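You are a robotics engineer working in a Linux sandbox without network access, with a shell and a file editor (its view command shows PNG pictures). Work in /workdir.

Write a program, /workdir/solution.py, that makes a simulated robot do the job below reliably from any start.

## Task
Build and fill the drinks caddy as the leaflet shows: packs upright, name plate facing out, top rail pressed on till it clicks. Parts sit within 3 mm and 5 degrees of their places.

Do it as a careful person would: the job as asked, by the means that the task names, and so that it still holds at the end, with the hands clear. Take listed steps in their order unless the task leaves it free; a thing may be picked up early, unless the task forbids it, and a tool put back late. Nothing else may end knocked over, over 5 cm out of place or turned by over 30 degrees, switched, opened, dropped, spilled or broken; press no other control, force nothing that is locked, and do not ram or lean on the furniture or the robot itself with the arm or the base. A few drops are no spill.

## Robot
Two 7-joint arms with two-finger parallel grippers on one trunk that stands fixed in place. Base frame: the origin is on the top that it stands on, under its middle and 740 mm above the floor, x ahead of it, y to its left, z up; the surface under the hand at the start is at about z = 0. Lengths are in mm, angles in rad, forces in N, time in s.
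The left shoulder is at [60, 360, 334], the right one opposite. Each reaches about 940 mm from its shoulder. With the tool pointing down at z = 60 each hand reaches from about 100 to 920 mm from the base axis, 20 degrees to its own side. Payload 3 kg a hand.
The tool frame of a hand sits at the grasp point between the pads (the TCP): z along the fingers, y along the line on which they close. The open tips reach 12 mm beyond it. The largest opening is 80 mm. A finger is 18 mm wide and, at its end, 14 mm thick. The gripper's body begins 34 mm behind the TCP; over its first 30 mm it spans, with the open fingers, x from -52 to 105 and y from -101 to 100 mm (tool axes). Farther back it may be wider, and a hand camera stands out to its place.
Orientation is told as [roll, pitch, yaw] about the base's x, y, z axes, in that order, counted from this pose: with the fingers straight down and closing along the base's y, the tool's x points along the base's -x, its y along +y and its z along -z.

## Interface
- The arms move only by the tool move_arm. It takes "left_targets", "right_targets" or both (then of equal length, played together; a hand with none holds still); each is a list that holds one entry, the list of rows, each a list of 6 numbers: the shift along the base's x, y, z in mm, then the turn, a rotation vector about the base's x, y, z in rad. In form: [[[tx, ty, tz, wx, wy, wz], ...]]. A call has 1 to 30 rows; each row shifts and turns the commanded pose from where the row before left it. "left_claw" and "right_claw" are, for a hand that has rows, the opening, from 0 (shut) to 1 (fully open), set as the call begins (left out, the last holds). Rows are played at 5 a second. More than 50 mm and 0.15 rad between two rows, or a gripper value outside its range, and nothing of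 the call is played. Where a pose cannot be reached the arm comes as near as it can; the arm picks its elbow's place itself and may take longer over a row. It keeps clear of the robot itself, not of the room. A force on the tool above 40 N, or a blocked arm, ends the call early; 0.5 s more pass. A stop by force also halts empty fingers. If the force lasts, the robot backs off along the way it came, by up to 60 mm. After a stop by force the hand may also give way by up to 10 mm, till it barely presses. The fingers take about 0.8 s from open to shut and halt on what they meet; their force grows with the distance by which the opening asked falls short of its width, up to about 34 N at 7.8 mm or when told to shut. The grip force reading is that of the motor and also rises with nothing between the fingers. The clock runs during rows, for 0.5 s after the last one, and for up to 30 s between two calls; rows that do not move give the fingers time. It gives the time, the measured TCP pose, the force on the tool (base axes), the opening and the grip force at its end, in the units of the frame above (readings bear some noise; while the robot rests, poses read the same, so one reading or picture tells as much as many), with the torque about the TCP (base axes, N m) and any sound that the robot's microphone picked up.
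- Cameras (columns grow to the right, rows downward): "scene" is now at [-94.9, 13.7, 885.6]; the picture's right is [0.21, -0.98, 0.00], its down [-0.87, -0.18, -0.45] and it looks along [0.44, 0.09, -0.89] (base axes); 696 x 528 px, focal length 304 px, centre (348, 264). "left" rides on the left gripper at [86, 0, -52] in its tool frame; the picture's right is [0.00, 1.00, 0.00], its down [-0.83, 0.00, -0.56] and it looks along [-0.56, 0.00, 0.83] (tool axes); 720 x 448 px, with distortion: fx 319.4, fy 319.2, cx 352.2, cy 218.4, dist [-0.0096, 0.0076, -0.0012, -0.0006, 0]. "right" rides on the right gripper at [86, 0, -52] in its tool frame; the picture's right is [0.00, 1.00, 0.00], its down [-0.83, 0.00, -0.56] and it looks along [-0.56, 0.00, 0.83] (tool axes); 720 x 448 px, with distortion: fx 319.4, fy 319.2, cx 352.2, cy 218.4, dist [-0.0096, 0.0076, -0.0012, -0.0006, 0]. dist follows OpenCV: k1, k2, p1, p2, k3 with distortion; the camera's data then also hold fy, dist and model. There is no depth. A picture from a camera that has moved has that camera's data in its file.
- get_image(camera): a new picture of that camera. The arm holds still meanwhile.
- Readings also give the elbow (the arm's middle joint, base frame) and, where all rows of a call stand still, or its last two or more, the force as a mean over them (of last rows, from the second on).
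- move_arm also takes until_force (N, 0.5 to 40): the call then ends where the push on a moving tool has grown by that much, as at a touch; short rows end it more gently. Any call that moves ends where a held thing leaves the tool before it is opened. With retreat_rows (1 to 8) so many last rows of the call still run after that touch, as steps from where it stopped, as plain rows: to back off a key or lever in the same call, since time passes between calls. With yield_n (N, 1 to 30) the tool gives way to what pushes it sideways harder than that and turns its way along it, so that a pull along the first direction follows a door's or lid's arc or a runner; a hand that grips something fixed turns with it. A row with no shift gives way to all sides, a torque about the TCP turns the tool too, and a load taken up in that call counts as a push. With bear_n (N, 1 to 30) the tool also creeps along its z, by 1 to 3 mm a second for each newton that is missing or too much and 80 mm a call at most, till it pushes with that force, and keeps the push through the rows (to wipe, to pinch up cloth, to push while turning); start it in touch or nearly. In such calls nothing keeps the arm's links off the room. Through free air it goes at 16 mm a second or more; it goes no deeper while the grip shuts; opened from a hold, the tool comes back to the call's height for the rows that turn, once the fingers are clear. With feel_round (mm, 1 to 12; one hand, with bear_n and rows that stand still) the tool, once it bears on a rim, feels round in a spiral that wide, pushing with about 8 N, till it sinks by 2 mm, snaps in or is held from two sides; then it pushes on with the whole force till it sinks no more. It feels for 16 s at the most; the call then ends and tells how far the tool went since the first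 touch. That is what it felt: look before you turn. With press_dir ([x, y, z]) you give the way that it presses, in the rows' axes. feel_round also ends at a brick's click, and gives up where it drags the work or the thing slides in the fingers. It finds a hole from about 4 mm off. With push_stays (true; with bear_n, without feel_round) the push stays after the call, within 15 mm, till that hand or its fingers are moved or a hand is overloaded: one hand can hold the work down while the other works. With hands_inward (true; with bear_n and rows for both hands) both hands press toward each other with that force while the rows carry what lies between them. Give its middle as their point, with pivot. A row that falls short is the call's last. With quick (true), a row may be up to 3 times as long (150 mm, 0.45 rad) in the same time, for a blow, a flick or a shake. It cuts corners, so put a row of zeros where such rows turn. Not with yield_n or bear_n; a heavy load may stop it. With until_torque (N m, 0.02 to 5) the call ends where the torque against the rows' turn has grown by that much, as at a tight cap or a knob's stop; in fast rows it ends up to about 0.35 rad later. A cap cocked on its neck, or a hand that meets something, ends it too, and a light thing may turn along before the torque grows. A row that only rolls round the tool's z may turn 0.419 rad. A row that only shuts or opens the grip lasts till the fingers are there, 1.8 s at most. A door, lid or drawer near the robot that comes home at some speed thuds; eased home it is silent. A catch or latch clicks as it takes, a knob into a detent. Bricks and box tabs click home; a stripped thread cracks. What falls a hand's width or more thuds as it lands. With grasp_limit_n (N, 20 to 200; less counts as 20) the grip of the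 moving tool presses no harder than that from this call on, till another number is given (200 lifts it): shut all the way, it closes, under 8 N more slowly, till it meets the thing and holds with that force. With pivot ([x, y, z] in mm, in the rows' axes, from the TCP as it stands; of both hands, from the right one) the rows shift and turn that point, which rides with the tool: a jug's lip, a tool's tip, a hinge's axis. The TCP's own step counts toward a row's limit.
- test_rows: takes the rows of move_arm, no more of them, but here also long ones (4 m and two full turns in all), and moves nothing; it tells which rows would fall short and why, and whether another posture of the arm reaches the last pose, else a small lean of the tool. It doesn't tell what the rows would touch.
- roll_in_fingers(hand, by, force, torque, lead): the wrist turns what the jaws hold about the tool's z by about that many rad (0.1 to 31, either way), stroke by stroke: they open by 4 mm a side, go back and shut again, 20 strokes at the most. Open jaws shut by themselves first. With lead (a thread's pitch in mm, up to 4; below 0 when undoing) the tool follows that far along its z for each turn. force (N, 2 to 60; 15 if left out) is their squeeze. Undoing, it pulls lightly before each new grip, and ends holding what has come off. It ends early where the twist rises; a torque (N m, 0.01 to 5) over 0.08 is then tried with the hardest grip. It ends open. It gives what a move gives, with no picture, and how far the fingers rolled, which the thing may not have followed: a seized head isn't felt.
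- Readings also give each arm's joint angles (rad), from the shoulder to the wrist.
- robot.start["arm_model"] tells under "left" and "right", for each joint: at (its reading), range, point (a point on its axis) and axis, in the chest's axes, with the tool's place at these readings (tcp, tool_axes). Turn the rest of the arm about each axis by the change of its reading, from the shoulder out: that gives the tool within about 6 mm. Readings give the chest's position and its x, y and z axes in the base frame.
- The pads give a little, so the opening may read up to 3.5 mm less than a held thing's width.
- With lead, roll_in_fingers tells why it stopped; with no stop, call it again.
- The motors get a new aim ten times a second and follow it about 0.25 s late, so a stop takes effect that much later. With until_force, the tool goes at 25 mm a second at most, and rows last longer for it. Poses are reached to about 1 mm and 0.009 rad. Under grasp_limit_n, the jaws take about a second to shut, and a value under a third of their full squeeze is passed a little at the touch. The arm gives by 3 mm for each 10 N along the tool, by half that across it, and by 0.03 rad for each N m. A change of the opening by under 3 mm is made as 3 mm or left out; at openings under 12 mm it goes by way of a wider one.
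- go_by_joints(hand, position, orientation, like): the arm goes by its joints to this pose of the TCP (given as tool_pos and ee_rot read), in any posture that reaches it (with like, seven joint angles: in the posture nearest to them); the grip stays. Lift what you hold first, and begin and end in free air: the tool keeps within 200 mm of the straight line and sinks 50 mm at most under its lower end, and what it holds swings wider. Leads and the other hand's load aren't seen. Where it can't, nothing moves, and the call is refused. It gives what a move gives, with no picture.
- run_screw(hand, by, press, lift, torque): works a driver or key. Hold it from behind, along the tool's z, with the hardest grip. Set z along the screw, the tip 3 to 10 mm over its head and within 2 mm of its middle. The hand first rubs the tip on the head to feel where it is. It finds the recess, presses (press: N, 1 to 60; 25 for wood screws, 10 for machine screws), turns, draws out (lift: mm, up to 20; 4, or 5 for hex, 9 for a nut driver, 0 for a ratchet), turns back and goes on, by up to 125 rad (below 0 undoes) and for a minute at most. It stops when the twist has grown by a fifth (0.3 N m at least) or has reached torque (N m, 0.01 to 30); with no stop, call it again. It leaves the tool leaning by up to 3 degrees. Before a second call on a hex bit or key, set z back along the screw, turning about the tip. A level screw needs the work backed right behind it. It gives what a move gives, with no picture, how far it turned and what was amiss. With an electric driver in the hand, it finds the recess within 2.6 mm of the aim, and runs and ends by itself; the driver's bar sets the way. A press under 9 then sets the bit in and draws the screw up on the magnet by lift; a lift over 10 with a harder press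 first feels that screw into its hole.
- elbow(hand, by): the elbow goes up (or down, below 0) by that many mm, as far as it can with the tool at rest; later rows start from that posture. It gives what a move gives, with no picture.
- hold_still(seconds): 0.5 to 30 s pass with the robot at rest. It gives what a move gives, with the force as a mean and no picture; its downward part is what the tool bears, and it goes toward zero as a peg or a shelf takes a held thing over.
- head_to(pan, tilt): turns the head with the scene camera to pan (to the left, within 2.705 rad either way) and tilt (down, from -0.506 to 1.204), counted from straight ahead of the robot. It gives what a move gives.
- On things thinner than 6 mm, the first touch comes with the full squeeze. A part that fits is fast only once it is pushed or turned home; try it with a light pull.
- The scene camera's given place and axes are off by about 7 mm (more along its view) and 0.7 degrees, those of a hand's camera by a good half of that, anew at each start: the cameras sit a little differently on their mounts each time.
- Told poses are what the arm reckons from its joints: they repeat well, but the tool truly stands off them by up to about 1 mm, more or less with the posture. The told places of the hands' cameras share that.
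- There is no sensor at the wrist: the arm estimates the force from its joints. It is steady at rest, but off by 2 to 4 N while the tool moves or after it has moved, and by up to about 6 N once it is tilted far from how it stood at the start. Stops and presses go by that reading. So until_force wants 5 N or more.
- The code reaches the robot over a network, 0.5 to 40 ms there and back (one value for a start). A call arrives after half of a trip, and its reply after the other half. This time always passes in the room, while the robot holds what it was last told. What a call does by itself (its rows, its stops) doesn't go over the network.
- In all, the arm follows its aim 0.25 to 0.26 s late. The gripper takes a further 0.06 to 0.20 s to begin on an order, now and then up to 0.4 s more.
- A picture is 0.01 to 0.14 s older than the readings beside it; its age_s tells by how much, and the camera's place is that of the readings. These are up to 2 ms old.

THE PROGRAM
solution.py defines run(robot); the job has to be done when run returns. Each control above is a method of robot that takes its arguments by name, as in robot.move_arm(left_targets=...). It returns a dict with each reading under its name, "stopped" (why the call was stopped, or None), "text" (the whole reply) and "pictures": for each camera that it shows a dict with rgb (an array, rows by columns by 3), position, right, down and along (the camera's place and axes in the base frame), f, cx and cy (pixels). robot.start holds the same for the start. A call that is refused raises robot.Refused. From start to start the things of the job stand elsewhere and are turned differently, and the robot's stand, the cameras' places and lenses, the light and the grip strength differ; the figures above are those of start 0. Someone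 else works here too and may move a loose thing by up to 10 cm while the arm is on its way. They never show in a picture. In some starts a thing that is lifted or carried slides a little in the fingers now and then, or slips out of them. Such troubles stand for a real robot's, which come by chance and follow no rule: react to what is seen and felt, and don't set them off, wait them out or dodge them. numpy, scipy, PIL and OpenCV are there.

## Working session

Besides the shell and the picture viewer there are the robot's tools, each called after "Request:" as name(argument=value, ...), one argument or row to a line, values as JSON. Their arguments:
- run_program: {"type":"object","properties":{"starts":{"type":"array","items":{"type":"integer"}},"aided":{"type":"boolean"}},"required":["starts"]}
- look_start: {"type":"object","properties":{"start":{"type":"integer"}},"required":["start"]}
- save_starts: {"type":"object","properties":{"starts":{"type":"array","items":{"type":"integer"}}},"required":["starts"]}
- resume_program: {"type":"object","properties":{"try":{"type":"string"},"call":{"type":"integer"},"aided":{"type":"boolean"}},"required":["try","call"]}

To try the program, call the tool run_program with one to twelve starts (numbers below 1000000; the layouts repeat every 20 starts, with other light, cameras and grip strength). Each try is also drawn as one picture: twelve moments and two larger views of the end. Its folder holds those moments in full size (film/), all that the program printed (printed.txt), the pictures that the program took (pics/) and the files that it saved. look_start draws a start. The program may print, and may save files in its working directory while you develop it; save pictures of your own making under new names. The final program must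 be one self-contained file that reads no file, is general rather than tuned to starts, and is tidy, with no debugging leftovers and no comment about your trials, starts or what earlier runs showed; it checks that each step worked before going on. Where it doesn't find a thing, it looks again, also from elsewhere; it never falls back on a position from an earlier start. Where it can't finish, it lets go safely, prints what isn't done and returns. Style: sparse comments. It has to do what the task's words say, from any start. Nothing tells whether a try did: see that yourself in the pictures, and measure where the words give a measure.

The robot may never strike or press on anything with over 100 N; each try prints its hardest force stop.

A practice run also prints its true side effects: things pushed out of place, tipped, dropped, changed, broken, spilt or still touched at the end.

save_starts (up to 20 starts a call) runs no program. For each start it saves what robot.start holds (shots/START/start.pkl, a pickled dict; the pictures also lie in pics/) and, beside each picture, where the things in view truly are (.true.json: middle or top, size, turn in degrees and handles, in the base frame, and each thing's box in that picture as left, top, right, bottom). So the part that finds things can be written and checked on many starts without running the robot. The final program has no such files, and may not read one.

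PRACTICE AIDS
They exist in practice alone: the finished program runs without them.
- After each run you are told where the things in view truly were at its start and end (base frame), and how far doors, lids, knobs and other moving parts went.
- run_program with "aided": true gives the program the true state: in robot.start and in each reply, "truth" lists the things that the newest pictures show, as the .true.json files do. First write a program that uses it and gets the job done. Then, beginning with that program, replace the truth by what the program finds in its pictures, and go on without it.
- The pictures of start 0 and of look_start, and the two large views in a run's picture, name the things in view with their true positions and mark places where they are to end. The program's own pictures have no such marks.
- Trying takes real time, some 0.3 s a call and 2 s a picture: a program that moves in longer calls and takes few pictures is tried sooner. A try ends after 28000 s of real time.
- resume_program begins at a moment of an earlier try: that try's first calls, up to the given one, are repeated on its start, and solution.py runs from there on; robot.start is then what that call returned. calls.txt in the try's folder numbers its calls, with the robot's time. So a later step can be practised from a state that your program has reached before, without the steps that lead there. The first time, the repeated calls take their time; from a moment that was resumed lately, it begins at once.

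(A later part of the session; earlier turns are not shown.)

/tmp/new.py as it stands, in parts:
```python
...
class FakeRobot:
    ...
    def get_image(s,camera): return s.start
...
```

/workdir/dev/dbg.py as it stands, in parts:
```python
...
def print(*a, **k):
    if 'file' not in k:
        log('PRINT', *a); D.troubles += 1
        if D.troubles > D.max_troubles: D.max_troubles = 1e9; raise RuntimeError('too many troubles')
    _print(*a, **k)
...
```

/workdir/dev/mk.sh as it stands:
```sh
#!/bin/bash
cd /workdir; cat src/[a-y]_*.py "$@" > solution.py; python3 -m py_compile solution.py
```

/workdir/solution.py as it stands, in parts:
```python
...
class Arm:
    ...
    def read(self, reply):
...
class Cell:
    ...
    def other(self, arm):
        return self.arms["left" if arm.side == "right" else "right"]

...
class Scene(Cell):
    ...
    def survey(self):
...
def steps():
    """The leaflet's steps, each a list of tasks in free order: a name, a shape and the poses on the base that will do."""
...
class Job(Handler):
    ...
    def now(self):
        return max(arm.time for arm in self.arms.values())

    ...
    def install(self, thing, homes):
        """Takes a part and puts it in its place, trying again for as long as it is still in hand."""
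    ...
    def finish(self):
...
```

```bash
cd /workdir; cat > /tmp/stub.py <<'E'


def run(robot):
    import time
    t0, call, let_go, hand_over = time.time(), Arm.call, Job.let_go, Job.hand_over

    class Late(BaseException):
        pass

    def timed(arm, control, **arguments):
        if time.time() - t0 > 600 or arm.time > 350:
            raise Late()
        return call(arm, control, **arguments)

    def logged(job, arm, *a):
        name, shut = arm.held.name, arm.width
        let_go(job, arm, *a)
        print("release", arm.side, name, "width %.1f -> %.1f at %.0f s" % (shut, arm.width, arm.time))

    def handed(job, giver, goals):
        hand_over(job, giver, goals)
        print("hand-over from", giver.side, "taker holds:", bool(job.other(giver).held), "opening", job.other(giver).opening)
    Arm.call, Job.let_go, Job.hand_over = timed, logged, handed
    job = Job(robot)
    try:
        job.survey()
        print("surveyed at %.0f s, real %.0f s" % (job.now(), time.time() - t0))
        lemon = next(thing for thing in job.things if thing.name == "lemon")
        job.install(lemon, next(task[2] for step in steps() for task in step if task[0] == "lemon"))
        print("lemon installed at", lemon.T[:3, 3].round(1))
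        job.finish()
    except Trouble as trouble:
        print("trouble", trouble)
    except Late:
        print("time limit")
E
dev/mk.sh /tmp/stub.py; (nohup bash -c 'sleep 100; cp /workdir/dev/bak/solution_final.py /workdir/solution.py' >/dev/null 2>&1 &)
```

```text
(no output)
```

Request:
resume_program(
  try="035_start216",
  call=0,
)

```text
refused: call: 1 to 735 in that try
```

Request:
resume_program(
  try="035_start216",
  call=1,
)

```text
start 216: the program crashed; ended at 3 s after 0 calls; force stops 0; side effects: none; picture: runs/037_start216/film.png
truly, at the start (base frame, mm): caddy base middle [274.0, 189.0, 9.0], turned -165.0 degrees; long side middle [224.0, 507.0, 37.0], turned -85.0 degrees; long side middle [289.0, 512.0, 37.0], turned -85.0 degrees; thick middle wall middle [359.0, 519.0, 44.0], turned -85.0 degrees; dark divider middle [222.0, -61.0, 33.0], turned 2.0 degrees; dark divider middle [227.0, -200.0, 33.0], turned 2.0 degrees; dark divider middle [268.0, -59.0, 33.0], turned 2.0 degrees; dark divider middle [273.0, -199.0, 33.0], turned 2.0 degrees; dark divider middle [314.0, -57.0, 33.0], turned 2.0 degrees; name plate middle [319.0, -197.0, 27.0], turned -88.0 degrees; orange drink pack middle [443.0, -87.0, 51.0], turned -88.0 degrees; cocoa drink pack middle [369.0, -201.0, 51.0], turned 171.0 degrees; lemon drink pack middle [544.0, -210.0, 23.0], turned 117.0 degrees; mint drink pack middle [375.0, -17.0, 51.0], turned -88.0 degrees; berry drink pack middle [396.0, -261.0, 51.0], turned -89.0 degrees; coffee drink pack middle [445.0, -159.0, 51.0], turned -88.0 degrees
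truly, at the end (base frame, mm): caddy base middle [274.0, 189.0, 9.0], turned -165.0 degrees; long side middle [224.0, 507.0, 37.0], turned -85.0 degrees; long side middle [289.0, 512.0, 37.0], turned -85.0 degrees; thick middle wall middle [359.0, 519.0, 44.0], turned -85.0 degrees; dark divider middle [222.0, -61.0, 33.0], turned 2.0 degrees; dark divider middle [227.0, -200.0, 33.0], turned 2.0 degrees; dark divider middle [268.0, -59.0, 33.0], turned 2.0 degrees; dark divider middle [273.0, -199.0, 33.0], turned 2.0 degrees; dark divider middle [314.0, -57.0, 33.0], turned 2.0 degrees; name plate middle [319.0, -197.0, 27.0], turned -88.0 degrees; orange drink pack middle [443.0, -87.0, 51.0], turned -88.0 degrees; cocoa drink pack middle [369.0, -201.0, 51.0], turned 171.0 degrees; lemon drink pack middle [544.0, -210.0, 23.0], turned 117.0 degrees; mint drink pack middle [375.0, -17.0, 51.0], turned -88.0 degrees; berry drink pack middle [396.0, -261.0, 51.0], turned -89.0 degrees; coffee drink pack middle [445.0, -159.0, 51.0], turned -88.0 degrees
Traceback (most recent call last):
  File "solution.py", line 2479, in run
    job = Job(robot)
  File "solution.py", line 1360, in __init__
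    super().__init__(robot)
    ~~~~~~~~~~~~~~~~^^^^^^^
  File "solution.py", line 1178, in __init__
    self.arms = {side: Arm(robot, side) for side in ("left", "right")}
                       ~~~^^^^^^^^^^^^^
  File "solution.py", line 997, in __init__
    self.mount = inv(self.T) @ camera_pose(start["pictures"][side])
                                           ~~~~~~~~~~~~~~~~~^^^^^^
KeyError: 'left'
```

```bash
cd /workdir; pkill -f 'sleep 100; cp /workdir/dev/bak/solution_final.py' ; python3 - <<'E'
s=open('/tmp/stub.py').read()
s=s.replace("    job = Job(robot)\n","    robot.start['pictures'] = {c: robot.get_image(camera=c)['pictures'][c] for c in ('scene', 'left', 'right')}\n    job = Job(robot)\n")
open('/tmp/stub.py','w').write(s)
E
dev/mk.sh /tmp/stub.py; (nohup bash -c 'sleep 90; cp /workdir/dev/bak/solution_final.py /workdir/solution.py' >/dev/null 2>&1 &); tail -n 16 solution.py
```

```text
        hand_over(job, giver, goals)
        print("hand-over from", giver.side, "taker holds:", bool(job.other(giver).held), "opening", job.other(giver).opening)
    Arm.call, Job.let_go, Job.hand_over = timed, logged, handed
    robot.start['pictures'] = {c: robot.get_image(camera=c)['pictures'][c] for c in ('scene', 'left', 'right')}
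    job = Job(robot)
    try:
        job.survey()
        print("surveyed at %.0f s, real %.0f s" % (job.now(), time.time() - t0))
        lemon = next(thing for thing in job.things if thing.name == "lemon")
        job.install(lemon, next(task[2] for step in steps() for task in step if task[0] == "lemon"))
        print("lemon installed at", lemon.T[:3, 3].round(1))
        job.finish()
    except Trouble as trouble:
        print("trouble", trouble)
    except Late:
        print("time limit")
```

Request:
resume_program(
  try="035_start216",
  call=1,
)

```text
start 216: the program ran to its end; ended at 202 s after 87 calls; force stops 0; side effects: none; picture: runs/038_start216/film.png
truly, at the start (base frame, mm): caddy base middle [274.0, 189.0, 9.0], turned -165.0 degrees; long side middle [224.0, 507.0, 37.0], turned -85.0 degrees; long side middle [289.0, 512.0, 37.0], turned -85.0 degrees; thick middle wall middle [359.0, 519.0, 44.0], turned -85.0 degrees; dark divider middle [222.0, -61.0, 33.0], turned 2.0 degrees; dark divider middle [227.0, -200.0, 33.0], turned 2.0 degrees; dark divider middle [268.0, -59.0, 33.0], turned 2.0 degrees; dark divider middle [273.0, -199.0, 33.0], turned 2.0 degrees; dark divider middle [314.0, -57.0, 33.0], turned 2.0 degrees; name plate middle [319.0, -197.0, 27.0], turned -88.0 degrees; orange drink pack middle [443.0, -87.0, 51.0], turned -88.0 degrees; cocoa drink pack middle [369.0, -201.0, 51.0], turned 171.0 degrees; lemon drink pack middle [544.0, -210.0, 23.0], turned 117.0 degrees; mint drink pack middle [375.0, -17.0, 51.0], turned -88.0 degrees; berry drink pack middle [396.0, -261.0, 51.0], turned -89.0 degrees; coffee drink pack middle [445.0, -159.0, 51.0], turned -88.0 degrees
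truly, at the end (base frame, mm): caddy base middle [274.0, 189.0, 9.0], turned -165.0 degrees; long side middle [289.0, 512.0, 37.0], turned -85.0 degrees; thick middle wall middle [359.0, 519.0, 44.0], turned -85.0 degrees; dark divider middle [222.0, -61.0, 33.0], turned 2.0 degrees; dark divider middle [227.0, -200.0, 33.0], turned 2.0 degrees; dark divider middle [268.0, -59.0, 33.0], turned 2.0 degrees; dark divider middle [273.0, -199.0, 33.0], turned 2.0 degrees; dark divider middle [314.0, -57.0, 33.0], turned 2.0 degrees; name plate middle [319.0, -197.0, 27.0], turned -88.0 degrees; orange drink pack middle [443.0, -87.0, 51.0], turned -88.0 degrees; cocoa drink pack middle [369.0, -201.0, 51.0], turned 171.0 degrees; lemon drink pack middle [242.0, 205.0, 59.0], turned 15.0 degrees; mint drink pack middle [375.0, -17.0, 51.0], turned -88.0 degrees; berry drink pack middle [396.0, -261.0, 51.0], turned -89.0 degrees; coffee drink pack middle [445.0, -159.0, 51.0], turned -88.0 degrees; chai drink pack middle [367.0, -145.0, 51.0], turned 86.0 degrees
surveyed at 104 s, real 194 s
release right lemon width 25.3 -> 37.0 at 170 s
hand-over from right taker holds: True opening 25.3
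release left lemon width 25.3 -> 28.1 at 196 s
lemon installed at [240.1 204.7  16.6]
```

```bash
cd /workdir; pgrep -fa "sleep 90" ; dev/mk.sh; cmp solution.py dev/bak/solution_final.py && echo "clean final in place"; grep -c "^def run" solution.py; grep -n "import time\|open(\|truth\|Late" solution.py; diff solution.py dev/bak/solution_1531.py; tail -n 10 solution.py; python3 -c "import runpy; print(runpy.run_path('solution.py')['run'])"
```

```text
clean final in place
1
1975,1980c1975,1976
<         thing.T, shut = arm.T @ inv(arm.grasp), arm.width
<         # The gripper may leave out a small change of its opening.
<         for opening in (arm.opening + by, shut + by + 1, shut + by + 4):
<             arm.rows([STILL], opening)
<             if arm.width > shut + 1.5:
<                 break
---
>         thing.T = arm.T @ inv(arm.grasp)
>         arm.rows([STILL], arm.opening + by)
2052d2047
<         taker.span, taker.opening = taker.width, grip.width

def run(robot):
    job = Job(robot)
    try:
        job.work()
    except Trouble as trouble:
        print("Giving up:", trouble)
        print("Not done:", ", ".join(name for step in job.todo() for name, _, _ in step))
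    finally:
        job.finish()
<function run at 0x7fa49d3e8720>
```

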